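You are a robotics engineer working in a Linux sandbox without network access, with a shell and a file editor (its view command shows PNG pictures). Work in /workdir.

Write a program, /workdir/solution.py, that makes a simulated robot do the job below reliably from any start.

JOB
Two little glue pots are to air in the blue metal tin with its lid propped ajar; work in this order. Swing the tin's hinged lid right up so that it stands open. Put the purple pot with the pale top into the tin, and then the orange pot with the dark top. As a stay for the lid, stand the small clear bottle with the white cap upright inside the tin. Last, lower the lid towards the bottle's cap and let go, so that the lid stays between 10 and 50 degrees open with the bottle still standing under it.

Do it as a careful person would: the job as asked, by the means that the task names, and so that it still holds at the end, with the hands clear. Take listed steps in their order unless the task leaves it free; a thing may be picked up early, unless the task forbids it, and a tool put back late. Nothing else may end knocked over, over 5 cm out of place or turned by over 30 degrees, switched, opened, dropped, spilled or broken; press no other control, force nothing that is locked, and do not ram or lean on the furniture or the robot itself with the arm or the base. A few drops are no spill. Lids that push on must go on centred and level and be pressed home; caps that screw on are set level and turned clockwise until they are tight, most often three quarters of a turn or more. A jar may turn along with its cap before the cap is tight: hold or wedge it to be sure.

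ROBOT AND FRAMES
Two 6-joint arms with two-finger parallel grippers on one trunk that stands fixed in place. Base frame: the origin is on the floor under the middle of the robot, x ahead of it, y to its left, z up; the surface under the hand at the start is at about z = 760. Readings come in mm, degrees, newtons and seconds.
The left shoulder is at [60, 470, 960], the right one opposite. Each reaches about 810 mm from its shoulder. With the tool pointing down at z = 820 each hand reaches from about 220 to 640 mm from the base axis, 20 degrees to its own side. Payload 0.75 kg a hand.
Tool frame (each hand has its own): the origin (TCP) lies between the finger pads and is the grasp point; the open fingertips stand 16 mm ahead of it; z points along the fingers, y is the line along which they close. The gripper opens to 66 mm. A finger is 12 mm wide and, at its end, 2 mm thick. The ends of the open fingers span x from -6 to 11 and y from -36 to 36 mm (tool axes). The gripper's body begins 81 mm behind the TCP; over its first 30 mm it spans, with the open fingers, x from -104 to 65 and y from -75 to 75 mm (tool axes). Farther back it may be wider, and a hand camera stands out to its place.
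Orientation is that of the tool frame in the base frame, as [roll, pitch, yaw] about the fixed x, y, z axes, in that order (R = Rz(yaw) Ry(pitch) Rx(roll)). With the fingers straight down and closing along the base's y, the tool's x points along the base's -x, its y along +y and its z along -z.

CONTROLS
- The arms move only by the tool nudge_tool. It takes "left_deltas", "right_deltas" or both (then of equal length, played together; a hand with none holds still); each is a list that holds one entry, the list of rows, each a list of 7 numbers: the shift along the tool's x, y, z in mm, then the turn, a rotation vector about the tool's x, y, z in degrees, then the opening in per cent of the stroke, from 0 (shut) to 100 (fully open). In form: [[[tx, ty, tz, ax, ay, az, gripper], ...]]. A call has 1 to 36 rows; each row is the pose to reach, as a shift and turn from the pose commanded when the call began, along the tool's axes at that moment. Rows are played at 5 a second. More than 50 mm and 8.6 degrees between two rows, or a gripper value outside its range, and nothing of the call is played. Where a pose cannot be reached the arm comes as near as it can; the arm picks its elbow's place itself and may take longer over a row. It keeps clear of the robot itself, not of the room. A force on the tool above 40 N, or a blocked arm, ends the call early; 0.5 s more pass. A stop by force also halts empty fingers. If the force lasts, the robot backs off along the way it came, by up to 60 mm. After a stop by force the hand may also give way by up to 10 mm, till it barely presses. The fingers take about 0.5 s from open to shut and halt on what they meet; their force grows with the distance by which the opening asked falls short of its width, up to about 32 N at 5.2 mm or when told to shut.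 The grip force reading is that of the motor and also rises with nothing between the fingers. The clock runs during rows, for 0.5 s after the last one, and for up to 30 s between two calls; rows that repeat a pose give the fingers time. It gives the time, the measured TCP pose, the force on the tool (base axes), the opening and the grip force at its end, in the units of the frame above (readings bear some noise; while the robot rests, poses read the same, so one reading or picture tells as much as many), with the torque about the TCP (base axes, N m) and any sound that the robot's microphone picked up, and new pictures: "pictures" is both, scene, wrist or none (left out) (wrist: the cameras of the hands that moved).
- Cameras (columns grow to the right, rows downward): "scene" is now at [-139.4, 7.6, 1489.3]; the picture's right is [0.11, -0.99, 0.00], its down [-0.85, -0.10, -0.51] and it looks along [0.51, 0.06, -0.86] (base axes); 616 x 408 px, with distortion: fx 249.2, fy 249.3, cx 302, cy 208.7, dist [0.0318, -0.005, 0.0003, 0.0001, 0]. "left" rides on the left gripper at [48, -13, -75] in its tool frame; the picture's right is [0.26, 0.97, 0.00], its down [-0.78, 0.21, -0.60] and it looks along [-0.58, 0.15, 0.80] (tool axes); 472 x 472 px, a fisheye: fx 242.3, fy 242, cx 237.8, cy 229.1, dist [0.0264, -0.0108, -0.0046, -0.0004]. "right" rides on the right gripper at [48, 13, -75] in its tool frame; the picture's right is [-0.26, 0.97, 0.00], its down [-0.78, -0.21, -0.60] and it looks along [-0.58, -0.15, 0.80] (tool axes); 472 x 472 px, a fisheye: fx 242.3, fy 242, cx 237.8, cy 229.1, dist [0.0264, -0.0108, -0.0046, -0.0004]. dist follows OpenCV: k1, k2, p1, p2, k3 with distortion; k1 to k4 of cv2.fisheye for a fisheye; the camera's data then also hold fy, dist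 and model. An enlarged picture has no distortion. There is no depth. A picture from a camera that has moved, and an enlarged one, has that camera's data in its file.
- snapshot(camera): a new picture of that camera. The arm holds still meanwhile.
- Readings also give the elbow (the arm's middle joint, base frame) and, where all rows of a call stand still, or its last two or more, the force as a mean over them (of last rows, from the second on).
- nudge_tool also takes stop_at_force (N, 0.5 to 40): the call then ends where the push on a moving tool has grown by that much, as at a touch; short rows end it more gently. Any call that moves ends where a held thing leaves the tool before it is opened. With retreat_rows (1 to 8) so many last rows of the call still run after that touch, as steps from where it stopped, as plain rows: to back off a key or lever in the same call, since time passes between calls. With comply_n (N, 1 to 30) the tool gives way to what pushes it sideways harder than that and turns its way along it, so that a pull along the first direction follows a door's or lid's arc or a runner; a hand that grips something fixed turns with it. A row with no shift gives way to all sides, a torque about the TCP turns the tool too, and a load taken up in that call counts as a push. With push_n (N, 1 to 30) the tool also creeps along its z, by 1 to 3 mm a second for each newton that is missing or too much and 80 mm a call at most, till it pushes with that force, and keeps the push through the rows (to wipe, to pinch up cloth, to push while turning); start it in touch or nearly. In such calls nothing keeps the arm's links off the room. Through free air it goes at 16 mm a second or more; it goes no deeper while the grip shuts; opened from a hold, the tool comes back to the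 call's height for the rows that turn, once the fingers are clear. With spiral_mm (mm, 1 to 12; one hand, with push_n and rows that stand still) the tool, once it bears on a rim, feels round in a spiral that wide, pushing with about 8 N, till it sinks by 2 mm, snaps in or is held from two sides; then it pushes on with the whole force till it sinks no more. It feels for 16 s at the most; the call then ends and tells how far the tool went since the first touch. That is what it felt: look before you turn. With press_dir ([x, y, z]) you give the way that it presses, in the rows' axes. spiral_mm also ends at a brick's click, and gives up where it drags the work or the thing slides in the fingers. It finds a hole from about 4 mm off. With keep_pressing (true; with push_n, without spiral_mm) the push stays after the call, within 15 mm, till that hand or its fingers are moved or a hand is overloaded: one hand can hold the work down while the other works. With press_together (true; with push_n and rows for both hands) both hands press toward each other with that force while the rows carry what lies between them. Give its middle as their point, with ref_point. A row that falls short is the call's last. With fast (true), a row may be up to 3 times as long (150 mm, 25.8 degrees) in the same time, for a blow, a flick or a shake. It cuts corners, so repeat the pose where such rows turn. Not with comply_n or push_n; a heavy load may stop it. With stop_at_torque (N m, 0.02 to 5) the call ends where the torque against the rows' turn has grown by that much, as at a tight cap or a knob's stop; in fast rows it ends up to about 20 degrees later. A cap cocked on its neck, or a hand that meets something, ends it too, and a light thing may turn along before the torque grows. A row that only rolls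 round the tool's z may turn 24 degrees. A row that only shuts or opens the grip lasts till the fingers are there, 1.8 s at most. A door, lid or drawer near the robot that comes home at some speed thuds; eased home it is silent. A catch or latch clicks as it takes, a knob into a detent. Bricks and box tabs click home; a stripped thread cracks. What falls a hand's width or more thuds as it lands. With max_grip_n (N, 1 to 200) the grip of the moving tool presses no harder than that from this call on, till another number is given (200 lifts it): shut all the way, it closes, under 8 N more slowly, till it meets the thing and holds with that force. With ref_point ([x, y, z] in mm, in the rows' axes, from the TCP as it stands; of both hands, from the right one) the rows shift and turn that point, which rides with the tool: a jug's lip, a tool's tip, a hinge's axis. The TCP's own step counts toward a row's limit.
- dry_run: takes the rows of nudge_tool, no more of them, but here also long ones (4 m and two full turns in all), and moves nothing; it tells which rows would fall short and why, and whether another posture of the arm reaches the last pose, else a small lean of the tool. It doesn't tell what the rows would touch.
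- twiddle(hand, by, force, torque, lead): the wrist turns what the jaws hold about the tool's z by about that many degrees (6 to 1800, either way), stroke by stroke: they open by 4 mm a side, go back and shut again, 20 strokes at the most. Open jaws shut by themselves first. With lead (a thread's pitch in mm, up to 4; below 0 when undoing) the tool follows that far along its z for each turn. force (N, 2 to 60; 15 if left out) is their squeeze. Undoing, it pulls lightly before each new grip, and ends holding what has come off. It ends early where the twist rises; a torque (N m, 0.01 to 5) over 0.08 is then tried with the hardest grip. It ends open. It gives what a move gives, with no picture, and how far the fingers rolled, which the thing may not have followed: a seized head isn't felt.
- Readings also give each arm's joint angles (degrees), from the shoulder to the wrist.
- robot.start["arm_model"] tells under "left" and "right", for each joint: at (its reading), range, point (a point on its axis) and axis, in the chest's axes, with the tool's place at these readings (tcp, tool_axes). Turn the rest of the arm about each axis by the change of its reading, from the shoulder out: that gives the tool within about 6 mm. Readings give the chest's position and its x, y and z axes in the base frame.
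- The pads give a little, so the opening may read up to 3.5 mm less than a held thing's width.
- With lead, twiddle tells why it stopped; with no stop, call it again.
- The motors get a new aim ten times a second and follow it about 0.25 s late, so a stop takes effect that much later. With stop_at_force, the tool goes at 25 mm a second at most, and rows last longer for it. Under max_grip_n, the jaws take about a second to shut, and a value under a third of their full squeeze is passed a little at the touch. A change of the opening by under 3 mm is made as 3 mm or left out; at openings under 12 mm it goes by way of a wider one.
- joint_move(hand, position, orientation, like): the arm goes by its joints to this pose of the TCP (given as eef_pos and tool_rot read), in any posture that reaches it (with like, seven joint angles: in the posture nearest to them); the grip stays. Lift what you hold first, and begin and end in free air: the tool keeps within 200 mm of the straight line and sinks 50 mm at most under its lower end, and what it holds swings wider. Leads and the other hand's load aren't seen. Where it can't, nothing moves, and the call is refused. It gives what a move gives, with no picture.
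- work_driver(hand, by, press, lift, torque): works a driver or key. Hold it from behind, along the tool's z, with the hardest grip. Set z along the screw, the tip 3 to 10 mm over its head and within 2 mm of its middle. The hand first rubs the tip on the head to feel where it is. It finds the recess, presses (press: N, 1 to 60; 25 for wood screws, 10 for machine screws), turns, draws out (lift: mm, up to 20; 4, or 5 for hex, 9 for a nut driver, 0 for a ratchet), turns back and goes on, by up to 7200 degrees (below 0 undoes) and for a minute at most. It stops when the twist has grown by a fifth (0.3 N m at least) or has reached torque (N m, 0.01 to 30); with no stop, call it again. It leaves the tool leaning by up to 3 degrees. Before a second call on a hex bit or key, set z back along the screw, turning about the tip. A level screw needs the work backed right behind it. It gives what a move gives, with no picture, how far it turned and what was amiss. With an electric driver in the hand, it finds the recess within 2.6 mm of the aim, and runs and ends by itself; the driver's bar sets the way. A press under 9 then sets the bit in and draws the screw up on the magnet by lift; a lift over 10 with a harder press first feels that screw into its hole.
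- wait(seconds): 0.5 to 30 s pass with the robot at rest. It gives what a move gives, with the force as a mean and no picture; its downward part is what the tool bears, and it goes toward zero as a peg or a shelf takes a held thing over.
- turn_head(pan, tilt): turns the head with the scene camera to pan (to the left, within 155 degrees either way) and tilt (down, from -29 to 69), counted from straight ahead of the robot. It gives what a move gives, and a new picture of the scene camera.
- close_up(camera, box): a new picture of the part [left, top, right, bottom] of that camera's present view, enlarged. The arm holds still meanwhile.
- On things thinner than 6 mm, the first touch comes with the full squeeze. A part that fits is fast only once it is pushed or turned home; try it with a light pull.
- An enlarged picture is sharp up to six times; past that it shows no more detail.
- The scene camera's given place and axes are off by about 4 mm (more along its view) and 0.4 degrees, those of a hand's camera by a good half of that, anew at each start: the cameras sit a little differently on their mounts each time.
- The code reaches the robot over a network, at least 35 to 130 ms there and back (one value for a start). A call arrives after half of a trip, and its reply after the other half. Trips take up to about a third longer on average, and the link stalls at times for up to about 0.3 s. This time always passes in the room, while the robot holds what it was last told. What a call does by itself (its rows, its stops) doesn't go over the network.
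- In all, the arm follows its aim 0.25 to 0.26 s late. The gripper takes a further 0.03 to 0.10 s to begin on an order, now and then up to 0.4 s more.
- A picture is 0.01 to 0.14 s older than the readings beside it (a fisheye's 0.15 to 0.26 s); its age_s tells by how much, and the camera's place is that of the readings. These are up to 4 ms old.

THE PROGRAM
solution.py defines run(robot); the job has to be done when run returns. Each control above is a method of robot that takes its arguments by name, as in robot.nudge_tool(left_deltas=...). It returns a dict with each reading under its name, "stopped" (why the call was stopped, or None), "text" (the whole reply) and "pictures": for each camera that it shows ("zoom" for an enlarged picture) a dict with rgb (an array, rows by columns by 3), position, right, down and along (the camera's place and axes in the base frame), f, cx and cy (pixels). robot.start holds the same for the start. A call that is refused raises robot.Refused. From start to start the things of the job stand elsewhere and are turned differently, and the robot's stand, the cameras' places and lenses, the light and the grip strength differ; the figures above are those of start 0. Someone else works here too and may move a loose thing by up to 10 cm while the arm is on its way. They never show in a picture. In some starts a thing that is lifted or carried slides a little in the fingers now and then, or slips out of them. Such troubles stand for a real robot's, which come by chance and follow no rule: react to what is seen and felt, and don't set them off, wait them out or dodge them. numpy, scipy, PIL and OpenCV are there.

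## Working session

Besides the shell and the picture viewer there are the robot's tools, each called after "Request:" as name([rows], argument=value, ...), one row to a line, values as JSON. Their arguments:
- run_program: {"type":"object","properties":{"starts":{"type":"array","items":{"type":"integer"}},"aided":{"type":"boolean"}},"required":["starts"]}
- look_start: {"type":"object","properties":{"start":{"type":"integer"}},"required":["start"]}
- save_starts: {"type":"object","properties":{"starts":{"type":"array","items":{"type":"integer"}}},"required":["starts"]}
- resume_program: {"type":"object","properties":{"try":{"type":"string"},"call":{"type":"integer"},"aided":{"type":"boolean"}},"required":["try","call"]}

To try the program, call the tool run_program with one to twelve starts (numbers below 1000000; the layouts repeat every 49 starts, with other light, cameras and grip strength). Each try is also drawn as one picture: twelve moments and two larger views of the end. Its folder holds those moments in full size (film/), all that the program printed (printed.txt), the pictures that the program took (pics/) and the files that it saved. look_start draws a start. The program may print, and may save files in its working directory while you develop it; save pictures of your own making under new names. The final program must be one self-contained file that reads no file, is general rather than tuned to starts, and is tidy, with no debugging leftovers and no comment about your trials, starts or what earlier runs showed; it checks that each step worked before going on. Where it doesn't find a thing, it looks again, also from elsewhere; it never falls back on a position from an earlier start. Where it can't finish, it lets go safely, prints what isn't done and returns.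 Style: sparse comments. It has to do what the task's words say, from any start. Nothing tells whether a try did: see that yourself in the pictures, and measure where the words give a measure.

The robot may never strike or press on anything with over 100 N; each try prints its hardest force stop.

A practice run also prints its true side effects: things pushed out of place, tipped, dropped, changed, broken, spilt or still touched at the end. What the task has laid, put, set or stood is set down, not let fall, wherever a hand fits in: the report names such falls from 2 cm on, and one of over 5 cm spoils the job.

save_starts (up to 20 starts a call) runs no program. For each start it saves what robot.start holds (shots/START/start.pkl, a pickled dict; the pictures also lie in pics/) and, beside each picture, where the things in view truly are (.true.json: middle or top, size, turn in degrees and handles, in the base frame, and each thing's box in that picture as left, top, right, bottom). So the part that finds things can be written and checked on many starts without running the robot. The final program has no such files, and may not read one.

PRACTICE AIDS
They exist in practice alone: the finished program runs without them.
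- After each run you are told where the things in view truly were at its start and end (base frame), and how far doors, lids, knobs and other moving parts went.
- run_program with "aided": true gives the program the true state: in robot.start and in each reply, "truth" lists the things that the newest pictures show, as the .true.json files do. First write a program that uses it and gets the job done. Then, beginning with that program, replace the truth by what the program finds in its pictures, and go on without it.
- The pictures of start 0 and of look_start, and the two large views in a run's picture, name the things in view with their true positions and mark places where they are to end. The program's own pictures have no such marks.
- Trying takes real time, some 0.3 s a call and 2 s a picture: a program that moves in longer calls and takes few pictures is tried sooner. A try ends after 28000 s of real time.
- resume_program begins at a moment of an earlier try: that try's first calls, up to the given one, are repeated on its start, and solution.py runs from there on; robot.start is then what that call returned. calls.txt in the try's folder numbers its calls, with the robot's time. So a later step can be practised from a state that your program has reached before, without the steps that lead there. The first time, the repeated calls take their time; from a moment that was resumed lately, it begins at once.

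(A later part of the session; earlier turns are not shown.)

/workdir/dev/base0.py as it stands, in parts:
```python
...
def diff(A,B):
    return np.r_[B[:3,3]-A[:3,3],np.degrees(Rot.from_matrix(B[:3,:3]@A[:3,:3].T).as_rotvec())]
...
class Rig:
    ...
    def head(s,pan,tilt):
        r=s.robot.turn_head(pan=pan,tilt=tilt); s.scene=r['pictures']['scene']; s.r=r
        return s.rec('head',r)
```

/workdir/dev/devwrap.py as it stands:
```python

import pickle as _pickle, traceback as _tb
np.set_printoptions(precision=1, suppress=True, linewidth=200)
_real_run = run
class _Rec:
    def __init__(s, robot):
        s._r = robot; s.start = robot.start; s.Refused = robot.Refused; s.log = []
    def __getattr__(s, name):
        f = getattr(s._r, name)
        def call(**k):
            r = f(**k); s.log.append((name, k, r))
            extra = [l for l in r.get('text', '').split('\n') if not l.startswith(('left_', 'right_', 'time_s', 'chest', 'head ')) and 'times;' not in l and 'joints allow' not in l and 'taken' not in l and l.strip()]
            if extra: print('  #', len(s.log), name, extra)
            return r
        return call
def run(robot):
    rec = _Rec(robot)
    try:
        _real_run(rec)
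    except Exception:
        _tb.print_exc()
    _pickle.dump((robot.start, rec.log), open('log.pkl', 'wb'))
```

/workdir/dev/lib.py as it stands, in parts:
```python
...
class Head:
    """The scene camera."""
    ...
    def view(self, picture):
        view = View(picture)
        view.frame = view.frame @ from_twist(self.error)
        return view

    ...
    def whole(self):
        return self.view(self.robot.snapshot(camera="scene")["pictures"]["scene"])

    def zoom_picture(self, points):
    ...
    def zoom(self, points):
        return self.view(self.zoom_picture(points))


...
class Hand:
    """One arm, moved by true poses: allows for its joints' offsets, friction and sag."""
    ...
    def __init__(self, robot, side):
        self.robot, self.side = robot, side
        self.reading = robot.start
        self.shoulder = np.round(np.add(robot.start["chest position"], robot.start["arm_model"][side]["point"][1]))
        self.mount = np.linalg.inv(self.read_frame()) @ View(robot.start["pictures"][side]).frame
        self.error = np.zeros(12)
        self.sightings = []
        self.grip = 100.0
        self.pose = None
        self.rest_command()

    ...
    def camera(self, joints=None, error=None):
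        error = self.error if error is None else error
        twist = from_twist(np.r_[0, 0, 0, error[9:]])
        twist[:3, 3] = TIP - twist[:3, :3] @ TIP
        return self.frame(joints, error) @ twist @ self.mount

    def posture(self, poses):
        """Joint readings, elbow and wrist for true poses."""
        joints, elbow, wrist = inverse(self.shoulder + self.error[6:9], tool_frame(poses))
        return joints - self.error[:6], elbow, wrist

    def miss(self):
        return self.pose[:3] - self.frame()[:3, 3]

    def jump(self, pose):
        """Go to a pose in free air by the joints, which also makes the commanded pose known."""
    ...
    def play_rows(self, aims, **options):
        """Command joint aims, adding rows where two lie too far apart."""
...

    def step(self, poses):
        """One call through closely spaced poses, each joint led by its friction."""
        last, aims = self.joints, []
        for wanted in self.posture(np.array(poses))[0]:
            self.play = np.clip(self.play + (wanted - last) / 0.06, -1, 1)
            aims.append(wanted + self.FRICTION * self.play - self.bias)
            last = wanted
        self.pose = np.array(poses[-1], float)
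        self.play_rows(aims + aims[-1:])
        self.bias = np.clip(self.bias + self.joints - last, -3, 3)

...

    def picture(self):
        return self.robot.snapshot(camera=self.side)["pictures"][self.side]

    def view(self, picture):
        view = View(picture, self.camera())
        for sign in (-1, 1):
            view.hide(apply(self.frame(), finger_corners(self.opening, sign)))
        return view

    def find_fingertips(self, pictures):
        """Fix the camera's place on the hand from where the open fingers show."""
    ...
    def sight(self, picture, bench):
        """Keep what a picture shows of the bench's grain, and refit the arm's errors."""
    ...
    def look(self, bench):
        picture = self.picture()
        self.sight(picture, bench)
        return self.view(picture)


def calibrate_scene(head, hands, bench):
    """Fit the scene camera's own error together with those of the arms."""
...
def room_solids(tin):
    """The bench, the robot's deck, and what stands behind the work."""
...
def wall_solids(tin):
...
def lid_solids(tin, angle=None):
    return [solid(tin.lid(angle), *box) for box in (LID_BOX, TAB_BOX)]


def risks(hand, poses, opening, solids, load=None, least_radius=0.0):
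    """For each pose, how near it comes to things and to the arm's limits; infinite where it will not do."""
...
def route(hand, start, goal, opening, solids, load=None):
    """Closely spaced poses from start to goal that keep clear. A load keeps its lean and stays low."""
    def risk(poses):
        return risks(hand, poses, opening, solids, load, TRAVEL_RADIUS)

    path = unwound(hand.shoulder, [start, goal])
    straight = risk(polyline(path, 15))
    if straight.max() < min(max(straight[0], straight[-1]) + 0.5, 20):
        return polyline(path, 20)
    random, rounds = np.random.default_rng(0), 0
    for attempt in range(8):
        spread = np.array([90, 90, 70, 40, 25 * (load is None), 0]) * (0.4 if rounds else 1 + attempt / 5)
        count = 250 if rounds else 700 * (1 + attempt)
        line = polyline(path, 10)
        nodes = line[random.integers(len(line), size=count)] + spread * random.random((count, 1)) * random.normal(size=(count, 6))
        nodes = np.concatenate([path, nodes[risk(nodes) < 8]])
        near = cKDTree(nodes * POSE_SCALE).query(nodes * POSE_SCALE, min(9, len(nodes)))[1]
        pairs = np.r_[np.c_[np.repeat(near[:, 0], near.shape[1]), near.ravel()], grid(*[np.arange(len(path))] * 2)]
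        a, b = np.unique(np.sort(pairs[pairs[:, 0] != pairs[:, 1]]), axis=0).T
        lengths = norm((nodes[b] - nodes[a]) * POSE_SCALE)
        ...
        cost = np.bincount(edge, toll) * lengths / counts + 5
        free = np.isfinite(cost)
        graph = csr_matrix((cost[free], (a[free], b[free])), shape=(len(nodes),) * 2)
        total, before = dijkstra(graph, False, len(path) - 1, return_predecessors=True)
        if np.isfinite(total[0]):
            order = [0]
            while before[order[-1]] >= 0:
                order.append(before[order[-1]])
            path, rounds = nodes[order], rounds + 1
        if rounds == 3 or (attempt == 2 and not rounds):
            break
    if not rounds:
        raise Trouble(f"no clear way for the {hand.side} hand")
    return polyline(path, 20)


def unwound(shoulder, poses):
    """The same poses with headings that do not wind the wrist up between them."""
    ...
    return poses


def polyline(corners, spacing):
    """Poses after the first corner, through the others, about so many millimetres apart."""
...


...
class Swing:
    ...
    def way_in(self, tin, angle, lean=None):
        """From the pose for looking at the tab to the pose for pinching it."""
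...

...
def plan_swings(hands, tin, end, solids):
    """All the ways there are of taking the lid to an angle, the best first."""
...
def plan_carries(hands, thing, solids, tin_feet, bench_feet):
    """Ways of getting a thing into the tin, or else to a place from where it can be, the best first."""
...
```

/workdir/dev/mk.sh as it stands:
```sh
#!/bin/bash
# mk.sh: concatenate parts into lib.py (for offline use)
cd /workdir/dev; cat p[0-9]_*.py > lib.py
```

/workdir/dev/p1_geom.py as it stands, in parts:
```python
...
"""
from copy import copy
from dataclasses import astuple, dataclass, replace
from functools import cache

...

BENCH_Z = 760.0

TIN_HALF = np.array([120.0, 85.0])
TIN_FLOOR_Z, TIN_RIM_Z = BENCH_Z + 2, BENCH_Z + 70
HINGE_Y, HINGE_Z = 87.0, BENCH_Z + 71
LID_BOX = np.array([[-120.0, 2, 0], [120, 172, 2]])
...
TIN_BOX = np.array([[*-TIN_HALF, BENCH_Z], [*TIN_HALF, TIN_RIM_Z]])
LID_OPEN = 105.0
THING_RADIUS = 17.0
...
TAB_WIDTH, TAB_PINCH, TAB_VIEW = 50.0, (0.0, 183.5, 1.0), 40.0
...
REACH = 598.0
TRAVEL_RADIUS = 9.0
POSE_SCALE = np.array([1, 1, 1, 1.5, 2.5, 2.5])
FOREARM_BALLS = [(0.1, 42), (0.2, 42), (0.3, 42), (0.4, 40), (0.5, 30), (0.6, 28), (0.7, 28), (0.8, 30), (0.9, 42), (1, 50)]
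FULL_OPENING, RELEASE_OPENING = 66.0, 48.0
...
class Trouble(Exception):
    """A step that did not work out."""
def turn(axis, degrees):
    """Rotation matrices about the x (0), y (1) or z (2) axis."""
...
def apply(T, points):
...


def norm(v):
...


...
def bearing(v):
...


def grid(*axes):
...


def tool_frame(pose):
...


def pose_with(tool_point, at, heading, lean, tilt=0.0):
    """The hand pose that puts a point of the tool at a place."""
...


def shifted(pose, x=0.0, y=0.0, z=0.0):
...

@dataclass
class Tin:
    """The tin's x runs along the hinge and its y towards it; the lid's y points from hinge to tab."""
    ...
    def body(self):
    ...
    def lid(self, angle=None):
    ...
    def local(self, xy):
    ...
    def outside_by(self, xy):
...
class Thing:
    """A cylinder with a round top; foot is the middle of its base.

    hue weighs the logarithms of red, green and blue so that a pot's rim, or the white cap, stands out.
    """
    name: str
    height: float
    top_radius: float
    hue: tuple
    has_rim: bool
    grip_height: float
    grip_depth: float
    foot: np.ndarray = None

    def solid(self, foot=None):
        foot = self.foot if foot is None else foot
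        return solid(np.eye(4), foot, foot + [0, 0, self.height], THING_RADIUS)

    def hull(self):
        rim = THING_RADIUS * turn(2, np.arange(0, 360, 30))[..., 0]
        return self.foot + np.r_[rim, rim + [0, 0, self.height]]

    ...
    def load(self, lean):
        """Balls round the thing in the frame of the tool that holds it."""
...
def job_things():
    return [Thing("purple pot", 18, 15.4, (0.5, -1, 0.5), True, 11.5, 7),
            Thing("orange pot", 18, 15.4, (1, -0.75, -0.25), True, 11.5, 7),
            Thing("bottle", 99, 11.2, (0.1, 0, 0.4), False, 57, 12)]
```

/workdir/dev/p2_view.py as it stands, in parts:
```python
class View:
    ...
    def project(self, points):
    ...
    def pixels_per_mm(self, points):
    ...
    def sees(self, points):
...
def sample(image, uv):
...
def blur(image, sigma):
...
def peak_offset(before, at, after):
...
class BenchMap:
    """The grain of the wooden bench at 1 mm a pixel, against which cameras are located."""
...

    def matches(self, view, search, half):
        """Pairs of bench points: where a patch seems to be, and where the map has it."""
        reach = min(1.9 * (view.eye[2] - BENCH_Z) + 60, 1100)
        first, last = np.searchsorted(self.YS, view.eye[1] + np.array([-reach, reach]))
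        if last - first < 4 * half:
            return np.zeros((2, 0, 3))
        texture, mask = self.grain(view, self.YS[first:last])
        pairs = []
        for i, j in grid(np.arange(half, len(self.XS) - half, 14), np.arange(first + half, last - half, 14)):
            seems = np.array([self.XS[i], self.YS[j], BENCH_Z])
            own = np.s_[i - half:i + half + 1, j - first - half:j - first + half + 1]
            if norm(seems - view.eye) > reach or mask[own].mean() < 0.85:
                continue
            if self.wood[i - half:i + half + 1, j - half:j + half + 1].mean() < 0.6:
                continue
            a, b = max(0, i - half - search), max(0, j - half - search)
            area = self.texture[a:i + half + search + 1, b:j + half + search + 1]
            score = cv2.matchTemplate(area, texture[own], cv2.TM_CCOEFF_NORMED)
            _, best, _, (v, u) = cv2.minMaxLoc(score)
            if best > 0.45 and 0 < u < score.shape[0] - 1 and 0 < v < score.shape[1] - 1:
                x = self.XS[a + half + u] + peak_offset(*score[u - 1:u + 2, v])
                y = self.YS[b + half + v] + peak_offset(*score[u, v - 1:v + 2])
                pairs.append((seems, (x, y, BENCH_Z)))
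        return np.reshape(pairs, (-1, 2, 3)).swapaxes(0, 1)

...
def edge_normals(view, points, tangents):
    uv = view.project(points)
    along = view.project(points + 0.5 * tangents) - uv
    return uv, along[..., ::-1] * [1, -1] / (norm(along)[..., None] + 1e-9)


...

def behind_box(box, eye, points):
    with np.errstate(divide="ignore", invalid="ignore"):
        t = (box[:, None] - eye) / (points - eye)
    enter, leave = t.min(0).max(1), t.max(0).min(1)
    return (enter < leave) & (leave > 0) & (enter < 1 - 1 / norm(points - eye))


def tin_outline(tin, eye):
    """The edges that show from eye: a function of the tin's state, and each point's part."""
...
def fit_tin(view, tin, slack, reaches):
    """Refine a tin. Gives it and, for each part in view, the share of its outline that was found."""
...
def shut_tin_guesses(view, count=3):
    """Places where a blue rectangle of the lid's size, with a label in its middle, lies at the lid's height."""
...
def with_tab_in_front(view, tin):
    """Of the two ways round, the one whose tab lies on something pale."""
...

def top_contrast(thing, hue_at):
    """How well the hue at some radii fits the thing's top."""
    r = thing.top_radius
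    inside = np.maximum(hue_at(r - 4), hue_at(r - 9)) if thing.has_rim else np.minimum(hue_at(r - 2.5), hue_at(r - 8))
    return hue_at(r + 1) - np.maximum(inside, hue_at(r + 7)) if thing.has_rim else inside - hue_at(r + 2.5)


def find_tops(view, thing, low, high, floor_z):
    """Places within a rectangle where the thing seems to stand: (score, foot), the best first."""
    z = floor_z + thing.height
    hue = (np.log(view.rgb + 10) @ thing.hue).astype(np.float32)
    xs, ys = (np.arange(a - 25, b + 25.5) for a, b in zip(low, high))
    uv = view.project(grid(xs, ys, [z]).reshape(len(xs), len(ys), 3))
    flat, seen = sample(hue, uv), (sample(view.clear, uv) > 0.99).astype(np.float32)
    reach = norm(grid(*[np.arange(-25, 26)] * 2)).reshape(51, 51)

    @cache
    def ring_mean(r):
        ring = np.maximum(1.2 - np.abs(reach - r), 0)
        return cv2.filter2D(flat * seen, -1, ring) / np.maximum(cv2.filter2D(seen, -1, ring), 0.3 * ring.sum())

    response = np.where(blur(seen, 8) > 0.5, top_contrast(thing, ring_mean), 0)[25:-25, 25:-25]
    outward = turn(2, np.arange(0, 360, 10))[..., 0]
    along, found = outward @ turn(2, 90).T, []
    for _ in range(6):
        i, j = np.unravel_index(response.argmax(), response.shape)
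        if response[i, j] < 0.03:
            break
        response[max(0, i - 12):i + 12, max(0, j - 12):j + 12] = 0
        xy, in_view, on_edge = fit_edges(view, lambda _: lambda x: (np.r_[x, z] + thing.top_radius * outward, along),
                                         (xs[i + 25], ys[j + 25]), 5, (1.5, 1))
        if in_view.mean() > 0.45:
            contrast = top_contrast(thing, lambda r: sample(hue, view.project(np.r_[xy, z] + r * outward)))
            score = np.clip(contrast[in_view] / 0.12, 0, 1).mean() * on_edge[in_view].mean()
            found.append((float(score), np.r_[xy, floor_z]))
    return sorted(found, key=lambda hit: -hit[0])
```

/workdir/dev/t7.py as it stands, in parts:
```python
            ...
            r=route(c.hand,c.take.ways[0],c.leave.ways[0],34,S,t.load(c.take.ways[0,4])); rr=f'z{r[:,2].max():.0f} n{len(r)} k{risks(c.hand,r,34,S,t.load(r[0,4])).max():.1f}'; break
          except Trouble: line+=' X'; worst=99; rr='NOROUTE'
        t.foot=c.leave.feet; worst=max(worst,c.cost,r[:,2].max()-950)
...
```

View /workdir/pics/m1.png

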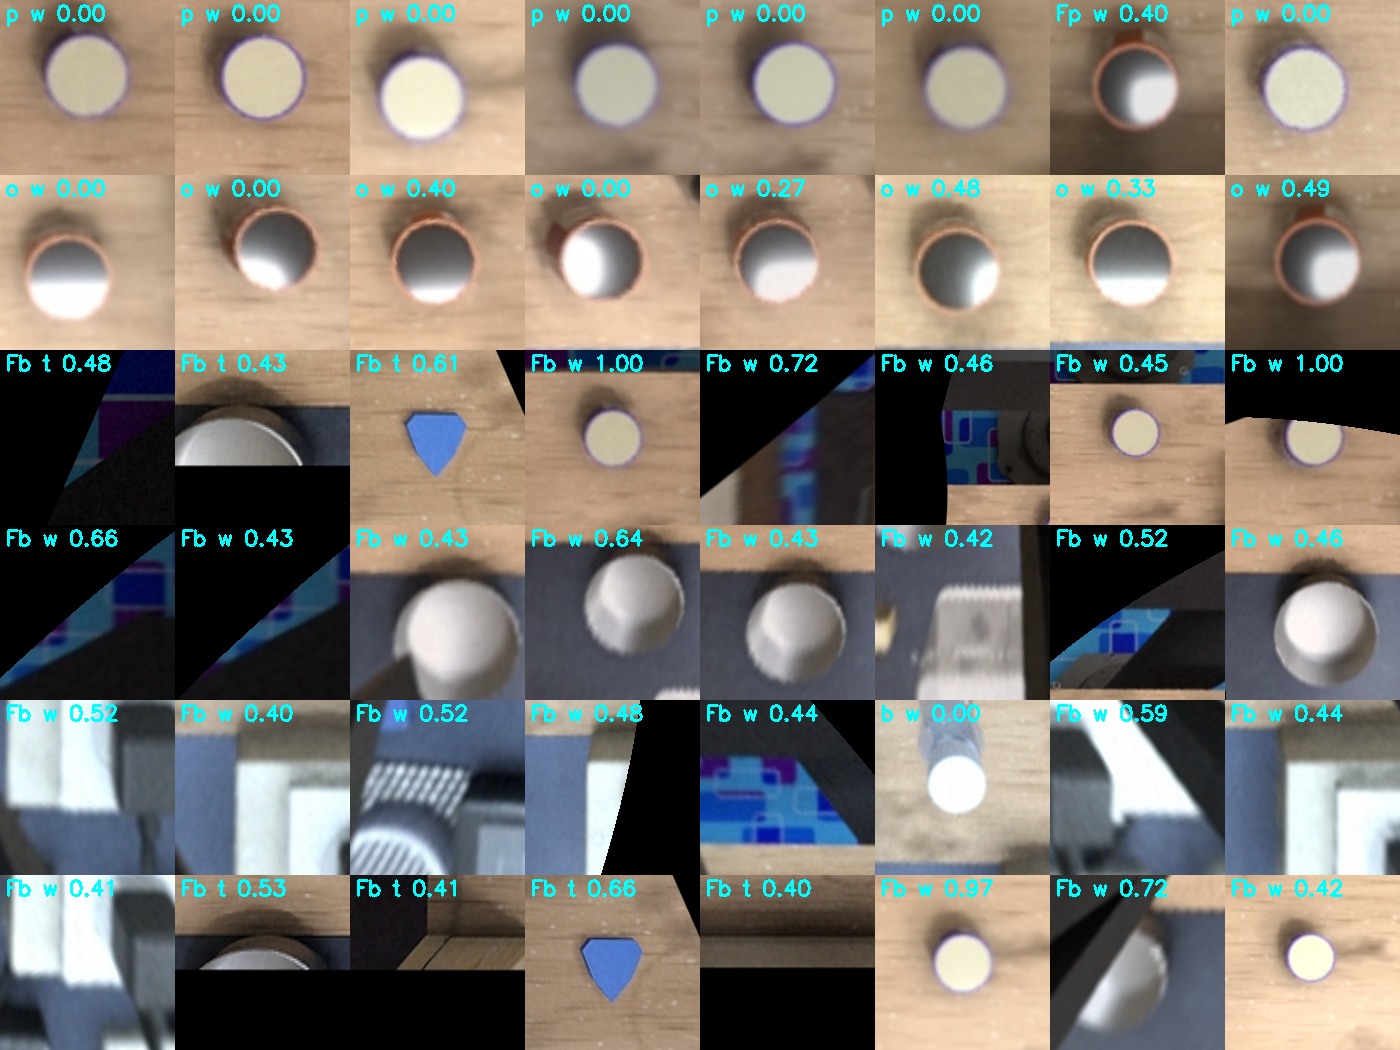

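```bash
cd /workdir/dev; python - <<'E'
s=open('p2_view.py').read()
s=s[:s.index("def top_contrast")]+'''def find_tops(view, thing, low, high, floor_z):
    """Places within a rectangle where the thing's round top shows: (score, foot), the best first."""
    logs = np.log(view.rgb + 10)
    hue = (logs.min(2) if thing.rim_hue is None else logs @ thing.rim_hue).astype(np.float32)
    border, r = 25, thing.top_radius
    xs, ys = (np.arange(a - border, b + border + 0.5) for a, b in zip(low, high))
    points = grid(xs, ys, [floor_z + thing.height]).reshape(len(xs), len(ys), 3)
    hue = blur(hue, max(0.3, 0.35 * view.pixels_per_mm(points[::10, ::10]).max()))
    flat = np.where(view.sees(points), sample(hue, view.project(points)), np.float32("nan"))

    def at(radius, direction):
        dx, dy = radius * direction[:2] + border
        size = len(ys) - 2 * border, len(xs) - 2 * border
        return cv2.warpAffine(flat, np.array([[1, 0, -dy], [0, 1, -dx]]), size)

    total, count = 0, 0
    for d in turn(2, np.arange(0, 360, 15))[..., 0]:
        if thing.rim_hue is None:
            contrast = (np.minimum(at(r - 1.3, d), at(r - 7, d)) - at(r + 1.3, d)) / 0.15
        else:
            rim = at(r + 0.8, d)
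            contrast = np.minimum(rim - np.maximum(at(r - 2, d), at(r - 8, d)), 2 * (rim - at(r + 6, d))) / 0.1
        total, count = total + np.tanh(np.nan_to_num(contrast)), count + np.isfinite(contrast)
    score, found = total / np.maximum(count, 16), []
    smooth = np.pad(blur(score, 1.0), 1, "edge")
    while len(found) < 3 and score.max() > 0.25:
        i, j = np.unravel_index(np.where(score > 0.25, smooth[1:-1, 1:-1], -1).argmax(), score.shape)
        offset = peak_offset(*smooth[i:i + 3, j + 1]), peak_offset(*smooth[i + 1, j:j + 3])
        found.append((float(score[i, j]), np.r_[np.add(low, (i, j)) + offset, floor_z]))
        score[max(0, i - 20):i + 20, max(0, j - 20):j + 20] = 0
    return sorted(found, key=lambda hit: -hit[0])


'''
open('p2_view.py','w').write(s)
s=open('p1_geom.py').read()
s=s.replace("    hue weighs the logarithms of red, green and blue so that a pot's rim, or the white cap, stands out.","    rim_hue weighs the logarithms of red, green and blue so that a pot's rim stands out.")
s=s.replace("    hue: tuple\n    has_rim: bool\n","    rim_hue: tuple\n").replace("0.5), True, ","0.5), ").replace("0.25), True, ","0.25), ").replace("(0.1, 0, 0.4), False, ","None, ")
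open('p1_geom.py','w').write(s)
E
./mk.sh; time python t10.py
```

```text
purple pot tile 15 [0.84 0.91 0.97 0.97 0.97 0.97 0.98 0.98 0.99 0.99 0.99 0.99] false [0.47 0.43 0.42 0.39 0.39 0.38]
purple pot w 41 [0.58 0.62 0.74 0.75 0.75 0.75 0.76 0.77 0.81 0.82 0.82 0.83] false [0.5  0.41 0.4  0.38 0.37 0.37]
orange pot tile 12 [0.9  0.92 0.92 0.94 0.96 0.97 1.   1.   1.   1.   1.   1.  ] false [0.43 0.37 0.35 0.35 0.28]
orange pot w 42 [0.   0.26 0.29 0.3  0.36 0.55 0.56 0.56 0.59 0.65 0.72 0.75] false [0.48 0.32 0.3  0.3  0.29 0.27]
bottle tile 7 [1. 1. 1. 1. 1. 1. 1.] false [0.7  0.69 0.65 0.65 0.65 0.64]
bottle w 30 [0.87 0.92 0.93 0.94 0.94 0.94 0.95 0.95 0.96 0.96 0.96 0.96] false [1.   0.99 0.98 0.98 0.98 0.97]
real	0m42.142s
user	0m55.628s
sys	0m5.666s
```

View /workdir/pics/m1.png

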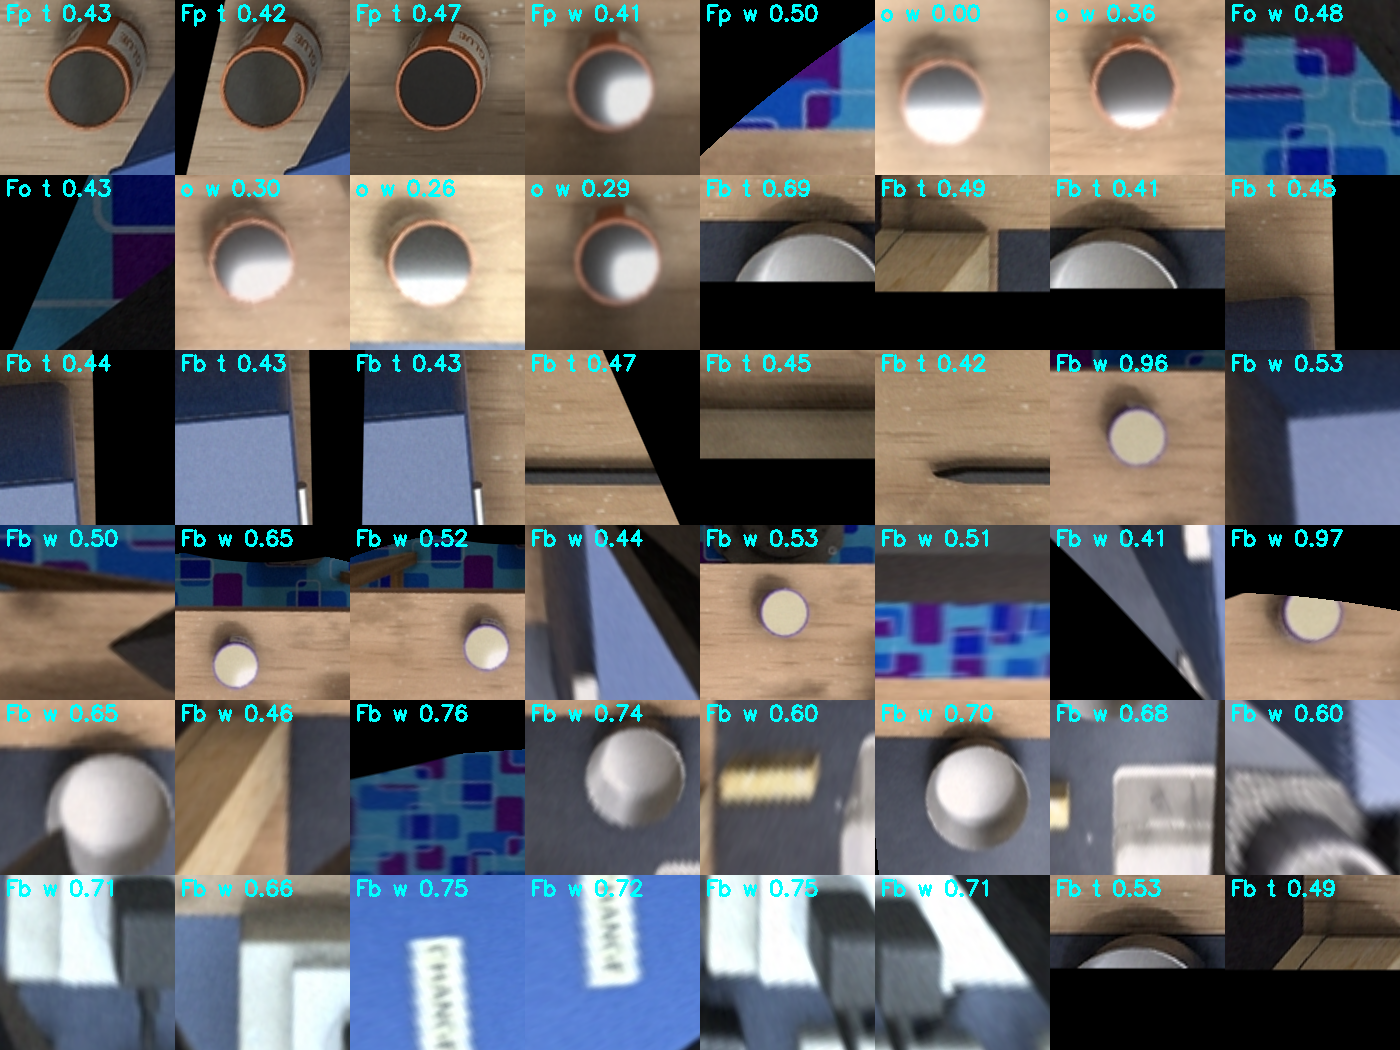

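```bash
cd /workdir/dev; python - <<'E'
s=open('p2_view.py').read()
s=s.replace("2 * (rim - at(r + 6, d)))","2 * (rim - at(r + 6, d) + 0.03))")
s=s.replace('''def find_tops(''','''def shifted_tin_guesses(view, tin, count=4):
    """Places near a tin's last one where its outline lies on edges."""
    image = blur(np.log(view.rgb + 20), 1)
    slopes = [np.clip(cv2.Sobel(image, -1, *d) / 0.3, -1, 1) for d in ((1, 0), (0, 1))]
    spread = 3 * view.pixels_per_mm([tin.x, tin.y, TIN_RIM_Z])
    edges = [blur(norm(np.cos(a) * slopes[0] + np.sin(a) * slopes[1]).astype(np.float32), spread)
             for a in np.arange(8) * np.pi / 8]
    edges = np.array(edges) - np.mean(edges, 0)
    outline, _ = tin_outline(tin, view.eye)
    shifts, guesses = grid(*[np.arange(-114.0, 115, 6)] * 2, [0]), []
    for yaw in tin.yaw + np.arange(-30, 31, 3):
        points, tangents = outline(replace(tin, yaw=yaw))
        sector = np.round(bearing(edge_normals(view, points, tangents)[1]) / 22.5).astype(int) % 8
        u, v = np.moveaxis(np.clip(view.project(points + shifts[:, None]), 0, np.array(image.shape[1::-1]) - 1).astype(int), -1, 0)
        score = edges[sector, v, u].mean(1)
        dx, dy, _ = shifts[score.argmax()]
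        guesses.append((score.max(), Tin(tin.x + dx, tin.y + dy, yaw, tin.angle)))
    return [guess for _, guess in sorted(guesses, key=lambda pair: -pair[0])[:count]]


def find_tops(''')
open('p2_view.py','w').write(s)

s=open('p1_geom.py').read()
s=s.replace("    foot: np.ndarray = None\n","    grip_force: float\n    least_score: float\n    foot: np.ndarray = None\n    stowed: bool = False\n")
s=s.replace("11.5, 7)","11.5, 7, 18, 0.6)").replace("57, 12)","57, 12, 15, 0.82)")
s=s.replace("LID_OPEN = 105.0","LID_OPEN, PROPPED = 105.0, (10.0, 50.0)")
s=s.replace("BENCH_Z = 760.0\n","BENCH_Z = 760.0\nWORK_LOW, WORK_HIGH = np.array([225.0, -620.0]), np.array([570.0, 620.0])\n")
open('p1_geom.py','w').write(s)

s=open('p3_robot.py').read()
old=s[s.index("    def step(self"):s.index("    def picture(self")]
new='''    def step(self, poses, in_air):
        """One call through closely spaced poses, each joint led by its friction. In air, the sag is learnt."""
        last, aims = self.joints, []
        for wanted in self.posture(poses)[0]:
            self.play = np.clip(self.play + (wanted - last) / 0.06, -1, 1)
            aims.append(wanted + self.FRICTION * self.play - self.bias)
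            last = wanted
        self.pose = poses[-1]
        self.play_rows(aims + aims[-1:])
        if norm(self.miss()) > 25:
            raise Trouble(f"the {self.side} hand is held back")
        if in_air:
            self.bias = np.clip(self.bias + np.clip(self.joints - last, -0.8, 0.8), -2.5, 2.5)

    def follow(self, corners, spacing=20.0, in_air=True, rows=18):
        poses = polyline(unwound(self.shoulder, [self.pose, *corners]), spacing)
        for part in np.array_split(poses, -(-len(poses) // rows)):
            self.step(part, in_air)
            if self.holding and self.opening < self.holding - 6:
                raise Trouble(f"the {self.side} hand has lost its hold")

    def settle(self, tolerance=1.2):
        for _ in range(4):
            if norm(self.miss()) > tolerance:
                self.follow([self.pose])

    def set_grip(self, opening, **options):
        self.grip = 100 * opening / FULL_OPENING
        self.play_rows([self.command] * 6, **options)

    def grasp(self, width, force):
        self.set_grip(0, max_grip_n=force)
        if not width - 4 < self.opening < width + 2.5:
            raise Trouble(f"the {self.side} hand closed to {self.opening:.0f} mm instead of {width:.0f}")
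        self.holding = width

    def release(self, opening):
        self.holding = None
        self.set_grip(opening)

'''
s=s.replace(old,new)
s=s.replace("        self.pose = None\n","        self.pose = self.holding = None\n        self.rest = np.array([300, np.sign(self.shoulder[1]) * 500, 1100, 0, 0, 0])\n")
open('p3_robot.py','w').write(s)
E
cat > p5_job.py <<'E'
class Job:
    """Looks, does the first step that is still open, and looks again."""

    def __init__(self, robot):
        self.head = Head(robot)
        self.hands = [Hand(robot, side) for side in ("right", "left")]
        self.things = job_things()
        self.bottle = self.things[-1]
        self.tin = self.bench = None
        self.way_out = {}

    def prepare(self):
        """Map the bench and learn where cameras and fingertips truly are."""
        for hand in self.hands:
            hand.jump(hand.rest)
        self.head.turn(0, 55)
        tiles = [self.head.zoom_picture(grid([215, 505], [y - 170, y + 170], [BENCH_Z])) for y in (-440, -145, 145, 440)]
        self.bench = BenchMap([self.head.view(tile) for tile in tiles])
        for hand in self.hands:
            side, pictures = np.sign(hand.shoulder[1]), []
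            for x, y, z, swivel, lean in SIGHTING_POSES:
                heading = bearing(np.array([x, side * y]) - hand.shoulder[:2]) - side * swivel
                hand.follow([(x, side * y, z, heading, lean, 0)], 25)
                pictures.append(hand.picture())
                hand.sight(pictures[-1], self.bench)
            hand.follow([hand.rest], 25)
            if len(hand.sightings) < 3 or not hand.find_fingertips(pictures):
                raise Trouble(f"the {hand.side} hand could not find its bearings")
        calibrate_scene(self.head, self.hands, self.bench)
        self.bench = BenchMap([self.head.view(tile) for tile in tiles])

    def surroundings(self, without=None):
        known = [thing for thing in self.things if thing is not without and thing.foot is not None]
        return room_solids(self.tin) + [thing.solid() for thing in known]

    def solids(self, without=None):
        return wall_solids(self.tin) + lid_solids(self.tin) + self.surroundings(without)

    def travel(self, hand, goal):
        hand.follow(route(hand, hand.pose, goal, FULL_OPENING, self.solids())[0])

    def move_tin(self, tin):
        for thing in self.things:
            if thing.stowed:
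                thing.foot = apply(tin.body() @ np.linalg.inv(self.tin.body()), [thing.foot])[0]
        self.tin = tin

    def resting_angle(self):
        """The lid's angle when it lies on the near edge of the bottle's cap."""
        out = HINGE_Y - self.tin.local(self.bottle.foot[:2])[1] - self.bottle.top_radius
        return float(np.degrees(np.arctan2(TIN_FLOOR_Z + self.bottle.height - HINGE_Z, out)))

    def tin_zoom(self, tin, margin):
        corners = [apply(tin.body(), grid(*TIN_BOX.T)), apply(tin.lid(), grid(*LID_BOX.T))]
        return self.head.zoom(np.concatenate(corners)[:, None] + grid([-margin, margin], [-margin, margin], [0]))

    def tin_candidates(self):
        """Views with guesses of the tin in them, the likeliest first."""
        if self.tin:
            yield self.tin_zoom(self.tin, 30), [self.tin]
            angles = [0.0, LID_OPEN] + ([self.resting_angle()] if self.bottle.stowed else [])
            states = [replace(self.tin, angle=angle) for angle in angles]
            view = self.tin_zoom(states[1], 120)
            yield view, states + [guess for state in states for guess in shifted_tin_guesses(view, state)]
        for guess in shut_tin_guesses(self.head.whole()):
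            view = self.tin_zoom(guess, 50)
            yield view, [with_tab_in_front(view, guess)]

    def find_tin(self):
        for view, guesses in self.tin_candidates():
            fits = [fit_tin(view, guess, [20, 20, 10, 10 if guess.angle > 3 else 0.01], (14, 8, 4, 2)) for guess in guesses]
            tin, shares = max(fits, key=lambda fit: fit[1].get("all", 0))
            LOG("scene tin", tin, shares)
            if shares.get("all", 0) > 0.6 and shares.get("lid", 0) > 0.6:
                return self.move_tin(tin)
        raise Trouble("the tin was not found")

    def check_tin(self, hand):
        """Measure the tin afresh from a hand's camera."""
        view = hand.look(self.bench)
        tin, shares = fit_tin(view, self.tin, [3, 3, 1, 1.5 if self.tin.angle > 3 else 0.01], (5, 3, 1.5))
        LOG("wrist tin", tin, shares)
        if shares.get("all", 0) < 0.5:
            raise Trouble("the tin is not where it was")
        self.move_tin(tin)

    def spot(self, thing, view, low, high, allowance=0.0):
        """Look for a thing within a rectangle, and note its place."""
        for score, foot in find_tops(view, thing, np.maximum(low, WORK_LOW), np.minimum(high, WORK_HIGH), BENCH_Z):
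            top = foot + [0, 0, thing.height]
            rivals = [other for other in self.things if other is not thing and other.foot is not None]
            taken = any(norm(np.diff(view.project([top, other.foot + [0, 0, other.height]]), axis=0))
                        < 10 * view.pixels_per_mm(top) for other in rivals)
            LOG("spot", thing.name, score, foot, taken)
            if score > thing.least_score - allowance and not taken:
                thing.foot = foot
                return True
        return False

    def check_thing(self, thing, hand, radius):
        """Measure a thing afresh from a hand's camera."""
        near = thing.foot[:2]
        if not self.spot(thing, hand.look(self.bench), near - radius, near + radius, 0.2):
            thing.foot, thing.stowed = None, False
            raise Trouble(f"the {thing.name} is not where it should be")

    def find_from_head(self, thing):
        places = [] if thing.foot is None else [thing.foot[:2]]
        places += [np.array([380, self.tin.y + dy]) for dy in sorted((-330, -110, 110, 330), reverse=thing is self.bottle)]
        for place in places:
            low, high = place - [160, 130], place + [160, 130]
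            view = self.head.zoom(grid(*zip(low - 20, high + 20), [BENCH_Z + thing.height]))
            if self.spot(thing, view, low, high):
                return True
            if thing.foot is not None and self.hidden(thing, view.eye):
                return True
        return False

    def hidden(self, thing, eye):
        top = thing.hull()[12:]
        return any(behind_box(box, *(apply(np.linalg.inv(frame), p) for p in ([eye], top))).any()
                   for frame, box in ((self.tin.body(), TIN_BOX), (self.tin.lid(), LID_BOX)))

    def find_from_hands(self, thing):
        """Look behind and into the tin, and then along the bench."""
        thing.foot = None
        for dx, dy in (0, 0), (40, -190), (40, 190), (-170, 0), (0, -350), (0, 350):
            target = np.array([self.tin.x + dx, self.tin.y + dy, BENCH_Z])
            hand, pose = viewpoint(self.hands, target, self.solids())
            if hand:
                self.travel(hand, pose)
                found = self.spot(thing, hand.look(self.bench), target[:2] - 160, target[:2] + 160)
                self.travel(hand, hand.rest)
                if found:
                    return True
        return False

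    def survey(self):
        self.find_tin()
        for thing in self.things:
            if not thing.stowed and not self.find_from_head(thing) and not self.find_from_hands(thing):
                raise Trouble(f"the {thing.name} was not found")

    def swing_lid(self, end):
        for swing in plan_swings(self.hands, self.tin, end, self.surroundings())[:6]:
            hand = swing.hand
            with suppress(Trouble):
                path, _ = route(hand, hand.pose, swing.way_in(self.tin, self.tin.angle)[0], FULL_OPENING, self.solids())
                break
        else:
            raise Trouble("no hand can move the lid")
        LOG("swing", hand.side, swing.flip, swing.tilt, swing.leans, swing.cost)
        hand.follow(path)
        self.check_tin(hand)
        way = swing.way_in(self.tin, self.tin.angle)
        self.way_out[hand] = way[::-1]
        hand.follow(way[:3], 8)
        hand.settle()
        self.check_tin(hand)
        way = swing.way_in(self.tin, self.tin.angle)
        hand.follow(way[2:], 3, in_air=False)
        LOG("at tab", hand.miss())
        if norm(hand.miss()) > 4.5:
            raise Trouble("the fingers did not get to the tab")
        hand.grasp(TAB_WIDTH, 15)
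        end = end if end > 90 else self.resting_angle()
        stages = np.linspace(self.tin.angle, end + np.sign(self.tin.angle - end) * 3, 9)
        for angles, spacing in [(np.linspace(a, b, 5)[1:], 7) for a, b in zip(stages, stages[1:])] + [(np.array([end]), 2)]:
            hand.follow(swing.pose(self.tin, angles), spacing, in_air=spacing > 2)
            LOG("lid", angles[-1], hand.miss(), hand.opening)
        self.tin = replace(self.tin, angle=LID_OPEN if end > 90 else end)
        self.way_out[hand] = swing.way_in(self.tin, end)[::-1]

    def tin_feet(self, thing):
        """Free places on the tin's floor; those for the bottle give a safe angle of the lid."""
        ys = np.arange(-54, 19 if thing is self.bottle else 55, 18)
        return self.free(thing, apply(self.tin.body(), grid(np.arange(-90, 91, 22.5), ys, [TIN_FLOOR_Z])))

    def bench_feet(self, thing):
        feet = grid(np.arange(275, 480, 40), self.tin.y + np.arange(-300, 301, 40), [BENCH_Z])
        return self.free(thing, feet[(self.tin.outside_by(feet[:, :2]) > 45) & self.bench.is_bare(feet)])

    def free(self, thing, feet):
        others = [other.foot for other in self.things if other is not thing and other.foot is not None]
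        return feet[np.all([norm(feet - foot) > 48 for foot in others], 0)]

    def choose_carry(self, thing):
        solids, feet = self.solids(thing), self.tin_feet(thing)
        if thing is not self.bottle:
            later = plan_carries(self.hands, self.bottle, self.solids(self.bottle), self.tin_feet(self.bottle), [])
            kept = later[0].leave.feet if later else apply(self.tin.body(), [(0, -18, TIN_FLOOR_Z)])
            feet = feet[norm(feet - kept) > 48]
        best, least = None, np.inf
        for carry in plan_carries(self.hands, thing, solids, feet, self.bench_feet(thing))[:6]:
            if carry.cost + 1 < least:
                with suppress(Trouble):
                    hand, over_take = carry.hand, carry.take.ways[0]
                    there, _ = route(hand, hand.pose, over_take, FULL_OPENING, self.solids())
                    onward, toll = route(hand, over_take, carry.leave.ways[0], 2 * THING_RADIUS, solids, thing.load(over_take[4]))
                    if carry.cost + toll / 300 < least:
                        best, least = (carry, there, onward), carry.cost + toll / 300
        if best is None:
            raise Trouble(f"no hand can get the {thing.name} into the tin")
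        return best

    def carry(self, thing):
        carry, there, onward = self.choose_carry(thing)
        hand, take, leave = carry.hand, carry.take, carry.leave
        LOG("carry", thing.name, hand.side, carry.cost, take.ways[[0, -1]], leave.ways[-1], len(onward), onward[:, 2].max())
        hand.follow(there)
        self.check_thing(thing, hand, 12)
        way = shifted(take.ways, *(thing.foot - take.feet))
        self.way_out[hand] = way[::-1]
        hand.follow(way[:-1], 10)
        hand.settle()
        self.check_thing(thing, hand, 6)
        way = shifted(take.ways, *(thing.foot - take.feet))
        hand.follow(way[-2:], 3, in_air=False)
        LOG("at thing", hand.miss())
        if norm(hand.miss()) > 5:
            raise Trouble(f"the fingers did not get round the {thing.name}")
        hand.grasp(2 * THING_RADIUS, thing.grip_force)
        LOG("width", hand.opening)
        hand.follow(way[-2::-1], 8)
        self.way_out[hand] = []
        thing.foot = None
        hand.follow(onward, 15)
        before = self.tin
        self.check_tin(hand)
        into_tin = self.tin.outside_by(leave.feet[:2]) < 0
        foot = apply(self.tin.body() @ np.linalg.inv(before.body()), [leave.feet])[0] if into_tin else leave.feet
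        way = shifted(leave.ways, *(foot - leave.feet))
        self.way_out[hand] = way[::-1]
        hand.follow(way[:3], 10)
        hand.settle(2)
        hand.follow(way[3:], 4, in_air=False)
        LOG("at floor", hand.miss(), hand.opening)
        hand.release(RELEASE_OPENING)
        thing.foot, thing.stowed = foot, into_tin
        self.leave(hand)
        self.check_thing(thing, hand, 15)

    def leave(self, hand):
        """Let go and back out the way the hand came in."""
        if hand.grip < 50:
            hand.release(FULL_OPENING if hand.opening > 42 else RELEASE_OPENING)
        way = self.way_out.pop(hand, [])
        if len(way):
            hand.follow(way[norm(way[:, :3] - hand.frame()[:3, 3]).argmin():], 8, in_air=False)
        if hand.grip < 100:
            hand.release(FULL_OPENING)

    def clear_hands(self):
        for hand in self.hands:
            self.leave(hand)
            if np.any(hand.pose != hand.rest):
                self.travel(hand, hand.rest)
                hand.pose = hand.rest

    def left_to_do(self):
        waiting = [thing for thing in self.things if not thing.stowed]
        propped = self.tin and not waiting and PROPPED[0] < self.tin.angle < PROPPED[1]
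        steps = [(f"put the {thing.name} into the tin", partial(self.carry, thing)) for thing in waiting]
        if propped:
            return []
        if not self.tin or self.tin.angle < 95:
            steps.insert(0, ("open the lid", partial(self.swing_lid, LID_OPEN - 2.5)))
        return steps + [("lower the lid onto the bottle", lambda: self.swing_lid(self.resting_angle()))]

    def work(self):
        self.prepare()
        for _ in range(9):
            try:
                self.clear_hands()
                self.survey()
                steps = self.left_to_do()
                if not steps:
                    return
                print("Next:", steps[0][0])
                steps[0][1]()
            except Trouble as trouble:
                print("Trouble:", trouble)
        self.clear_hands()


def run(robot):
    job = Job(robot)
    job.work()
    print("Not done:", [name for name, _ in job.left_to_do()])
E
python - <<'E'
s=open('p4_plan.py').read()
s=s.replace('"""Closely spaced poses from start to goal that keep clear. A load keeps its lean and stays low."""','"""Corners of a clear path from start to goal, and its toll. A load keeps its lean and stays low."""')
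s=s.replace("        return polyline(path, 20)\n    random","        return path, norm((path[1] - path[0]) * POSE_SCALE) * (1 + 1.5 * straight.mean())\n    random")
s=s.replace("path, rounds = nodes[order], rounds + 1","path, least, rounds = nodes[order], total[0], rounds + 1")
s=s.replace("    return polyline(path, 20)\n\n\ndef unwound","    return path, least\n\n\ndef unwound")
s+='''

def viewpoint(hands, target, solids):
    """The hand and pose from which a place is best seen from above."""
    back, heading, lean = grid([170, 220, 270], np.arange(0, 360, 30), [-30, -10, 10, 30]).T
    options = []
    for hand in hands:
        poses = pose_with(np.c_[np.full(len(back), 10), 0 * back, back], target, heading, lean)
        eyes = (tool_frame(poses) @ hand.mount)[:, :3, 3]
        cost = risks(hand, poses, FULL_OPENING, solids, None, 25) + norm(eyes[:, :2] - target[:2]) / 60 + back / 200
        options.append((cost.min(), hand, poses[cost.argmin()]))
    cost, hand, pose = min(options, key=lambda option: option[0])
    return (hand, pose) if np.isfinite(cost) else (None, None)
'''
s=s.replace("@dataclass\nclass Swing","@dataclass\nclass Swing")
open('p4_plan.py','w').write(s+"\n\n")
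s=open('p1_geom.py').read()
s=s.replace("from copy import copy","from contextlib import suppress\nfrom copy import copy").replace("import cache","import cache, partial")
s=s.replace("TRAVEL_RADIUS = 9.0","""TRAVEL_RADIUS = 9.0
SIGHTING_POSES = [(310, 280, 960, 0, 0), (340, 200, 940, 70, 15), (320, 120, 950, -80, 10),
                  (330, 60, 1020, -30, 35), (350, 170, 940, 120, -15), (300, 250, 930, -120, -10)]""")
open('p1_geom.py','w').write(s)
s=open('p2_view.py').read()
s=s.replace("    def matches(self","""    def is_bare(self, points):
        return sample(blur(self.wood, 18), (points[:, :2] - [self.XS[0], self.YS[0]])[:, ::-1]) > 0.9

    def matches(self""")
s=s.replace('''def behind_box(box, eye, points):
''','''def behind_box(box, eye, points):
''')
open('p2_view.py','w').write(s)
s=open('p3_robot.py').read()
s=s.replace("uv = view.project(points)\n        size","uv = view.project(points).reshape(-1, 2)\n        size")
open('p3_robot.py','w').write(s)
open('devwrap.py','w').write('''

import pickle as _pickle, traceback as _tb
np.set_printoptions(precision=1, suppress=True, linewidth=200)
_real_run = run
_out = open('log.txt', 'w')
_rec = None
def _f(v):
    if isinstance(v, (float, np.floating)): return f'{v:.2f}'
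    if isinstance(v, dict): return ' '.join(f'{k}={x:.2f}' for k, x in sorted(v.items()))
    if isinstance(v, Tin): return f'Tin({v.x:.1f},{v.y:.1f},{v.yaw:.1f},{v.angle:.1f})'
    return str(v).replace('\\n', '')
def LOG(*a):
    print(len(_rec.log), *map(_f, a), file=_out, flush=True)
_print = print
def print(*a, **k):
    _print(*a, **k)
    if 'file' not in k: _print(len(_rec.log), '>>', *a, file=_out, flush=True)
class _Rec:
    def __init__(s, robot):
        s._r = robot; s.start = robot.start; s.Refused = robot.Refused; s.log = []; s.last = None
    def __getattr__(s, name):
        f = getattr(s._r, name)
        def call(**k):
            r = f(**k); s.log.append((name, k, r))
            extra = [l for l in r.get('text', '').split('\\n') if not l.startswith(('left_', 'right_', 'time_s', 'chest', 'head ')) and 'times;' not in l and 'joints allow' not in l and 'taken' not in l and l.strip()]
            if extra: LOG('  #', name, extra)
            for t in r.get('truth') or []:
                if t['name'] in ('cash tin', 'cash tin lid', 'uv glue pot', 'frame glue pot', 'alcohol bottle'):
                    s.last = s.last or {}
                    v = (t.get('now'),) if t['name'] == 'cash tin lid' else (t['centre'], t['yaw'] if t['name'] == 'cash tin' else '', t.get('tilt'))
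                    if s.last.get(t['name']) != v: LOG('  T', t['name'], *v)
                    s.last[t['name']] = v
            return r
        return call
def run(robot):
    global _rec
    _rec = _Rec(robot)
    try:
        _real_run(_rec)
    except Exception:
        _tb.print_exc(); _tb.print_exc(file=_out)
    _out.flush()
    _pickle.dump((robot.start, _rec.log), open('log.pkl', 'wb'))
''')
E
cat > dev.sh <<'E'
#!/bin/bash
cd /workdir/dev; ./mk.sh; cat lib.py devwrap.py > ../solution.py; python -m pyflakes ../solution.py 2>/dev/null; python -m py_compile ../solution.py
E
chmod +x dev.sh; ./dev.sh; df -h /workdir | tail -1; du -sh ../runs
```

```text
/dev/vda        252G  2.5G   79G   4% /
558M	../runs
```

Request:
run_program(starts=[3], aided=true)

```text
start 3: the program ran to its end; ended at 100 s after 37 calls; force stops 0; side effects: none; picture: runs/012_start3/film.png
truly, at the start (base frame, mm): cash tin lid middle [427.0, -89.0, 832.0], turned to -0.0 degrees (shut 0.0, open 105.0); uv glue pot middle [395.0, -422.0, 769.0], turned 71.0 degrees; cash tin middle [428.0, -89.0, 795.0], turned -96.0 degrees; frame glue pot middle [391.0, -257.0, 769.0], turned 43.0 degrees; alcohol bottle middle [392.0, 73.0, 808.0], turned 73.0 degrees; uv curing lamp plug middle [565.0, 470.0, 802.0], turned 90.0 degrees; opening pick middle [402.0, 600.0, 760.0], turned 90.0 degrees; wireless charging pad plug middle [565.0, 320.0, 802.0], turned 90.0 degrees; nylon spudger middle [330.0, 600.0, 762.0], turned 90.0 degrees; ultrasonic bath plug middle [565.0, 660.0, 802.0], turned 90.0 degrees; opening pick middle [402.0, 660.0, 760.0], turned 90.0 degrees; uv curing lamp cord middle [637.0, 434.0, 778.0]; lid middle [392.0, 73.0, 852.0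], turned 73.0 degrees; ultrasonic bath cord middle [649.0, 621.0, 777.0]
truly, at the end (base frame, mm): cash tin lid middle [427.0, -89.0, 832.0], turned to -0.0 degrees (shut 0.0, open 105.0); uv glue pot middle [395.0, -422.0, 769.0], turned 71.0 degrees; cash tin middle [428.0, -89.0, 795.0], turned -96.0 degrees; frame glue pot middle [391.0, -257.0, 769.0], turned 43.0 degrees; alcohol bottle middle [392.0, 73.0, 808.0], turned 73.0 degrees; nylon spudger middle [330.0, 600.0, 762.0], turned 90.0 degrees; opening pick middle [402.0, 600.0, 760.0], turned 90.0 degrees; opening pick middle [402.0, 660.0, 760.0], turned 90.0 degrees; uv curing lamp plug middle [565.0, 470.0, 802.0], turned 90.0 degrees; ultrasonic bath plug middle [565.0, 660.0, 802.0], turned 90.0 degrees; steel screw dish middle [550.0, -450.0, 767.0], turned 90.0 degrees; wireless charging pad plug middle [565.0, 320.0, 802.0], turned 90.0 degrees
truly, parts that move: cash tin lid turns from 0 (shut) to 105 (open) degrees: -0 at the start, -0 to -0 on the way, -0 at the end; parts box lid turns from 0 (shut) to 150 (open) degrees: -0 at the start, -0 to -0 on the way, -0 at the end
Traceback (most recent call last):
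  File "solution.py", line 1406, in run
    _real_run(_rec)
    ~~~~~~~~~^^^^^^
  File "solution.py", line 1365, in run
    job.work()
    ~~~~~~~~^^
  File "solution.py", line 1351, in work
    self.clear_hands()
    ~~~~~~~~~~~~~~~~^^
  File "solution.py", line 1334, in clear_hands
    self.travel(hand, hand.rest)
    ~~~~~~~~~~~^^^^^^^^^^^^^^^^^
  File "solution.py", line 1117, in travel
    hand.follow(route(hand, hand.pose, goal, FULL_OPENING, self.solids())[0])
                                                           ~~~~~~~~~~~^^
  File "solution.py", line 1114, in solids
    return wall_solids(self.tin) + lid_solids(self.tin) + self.surroundings(without)
           ~~~~~~~~~~~^^^^^^^^^^
  File "solution.py", line 851, in wall_solids
    walls.append(solid(tin.body(), *box))
                       ^^^^^^^^
AttributeError: 'NoneType' object has no attribute 'body'
```

```bash
cd /workdir/dev; sed -i 's/if np.any(hand.pose != hand.rest):/if not np.allclose(hand.pose, hand.rest, atol=0.1):/; /^                hand.pose = hand.rest$/d' p5_job.py; ./dev.sh; wc -l p*.py; rm -rf ../runs/00[4-9]_* ../runs/012*
```

```text
  212 p1_geom.py
  355 p2_view.py
  232 p3_robot.py
  278 p4_plan.py
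  288 p5_job.py
 1365 total
```

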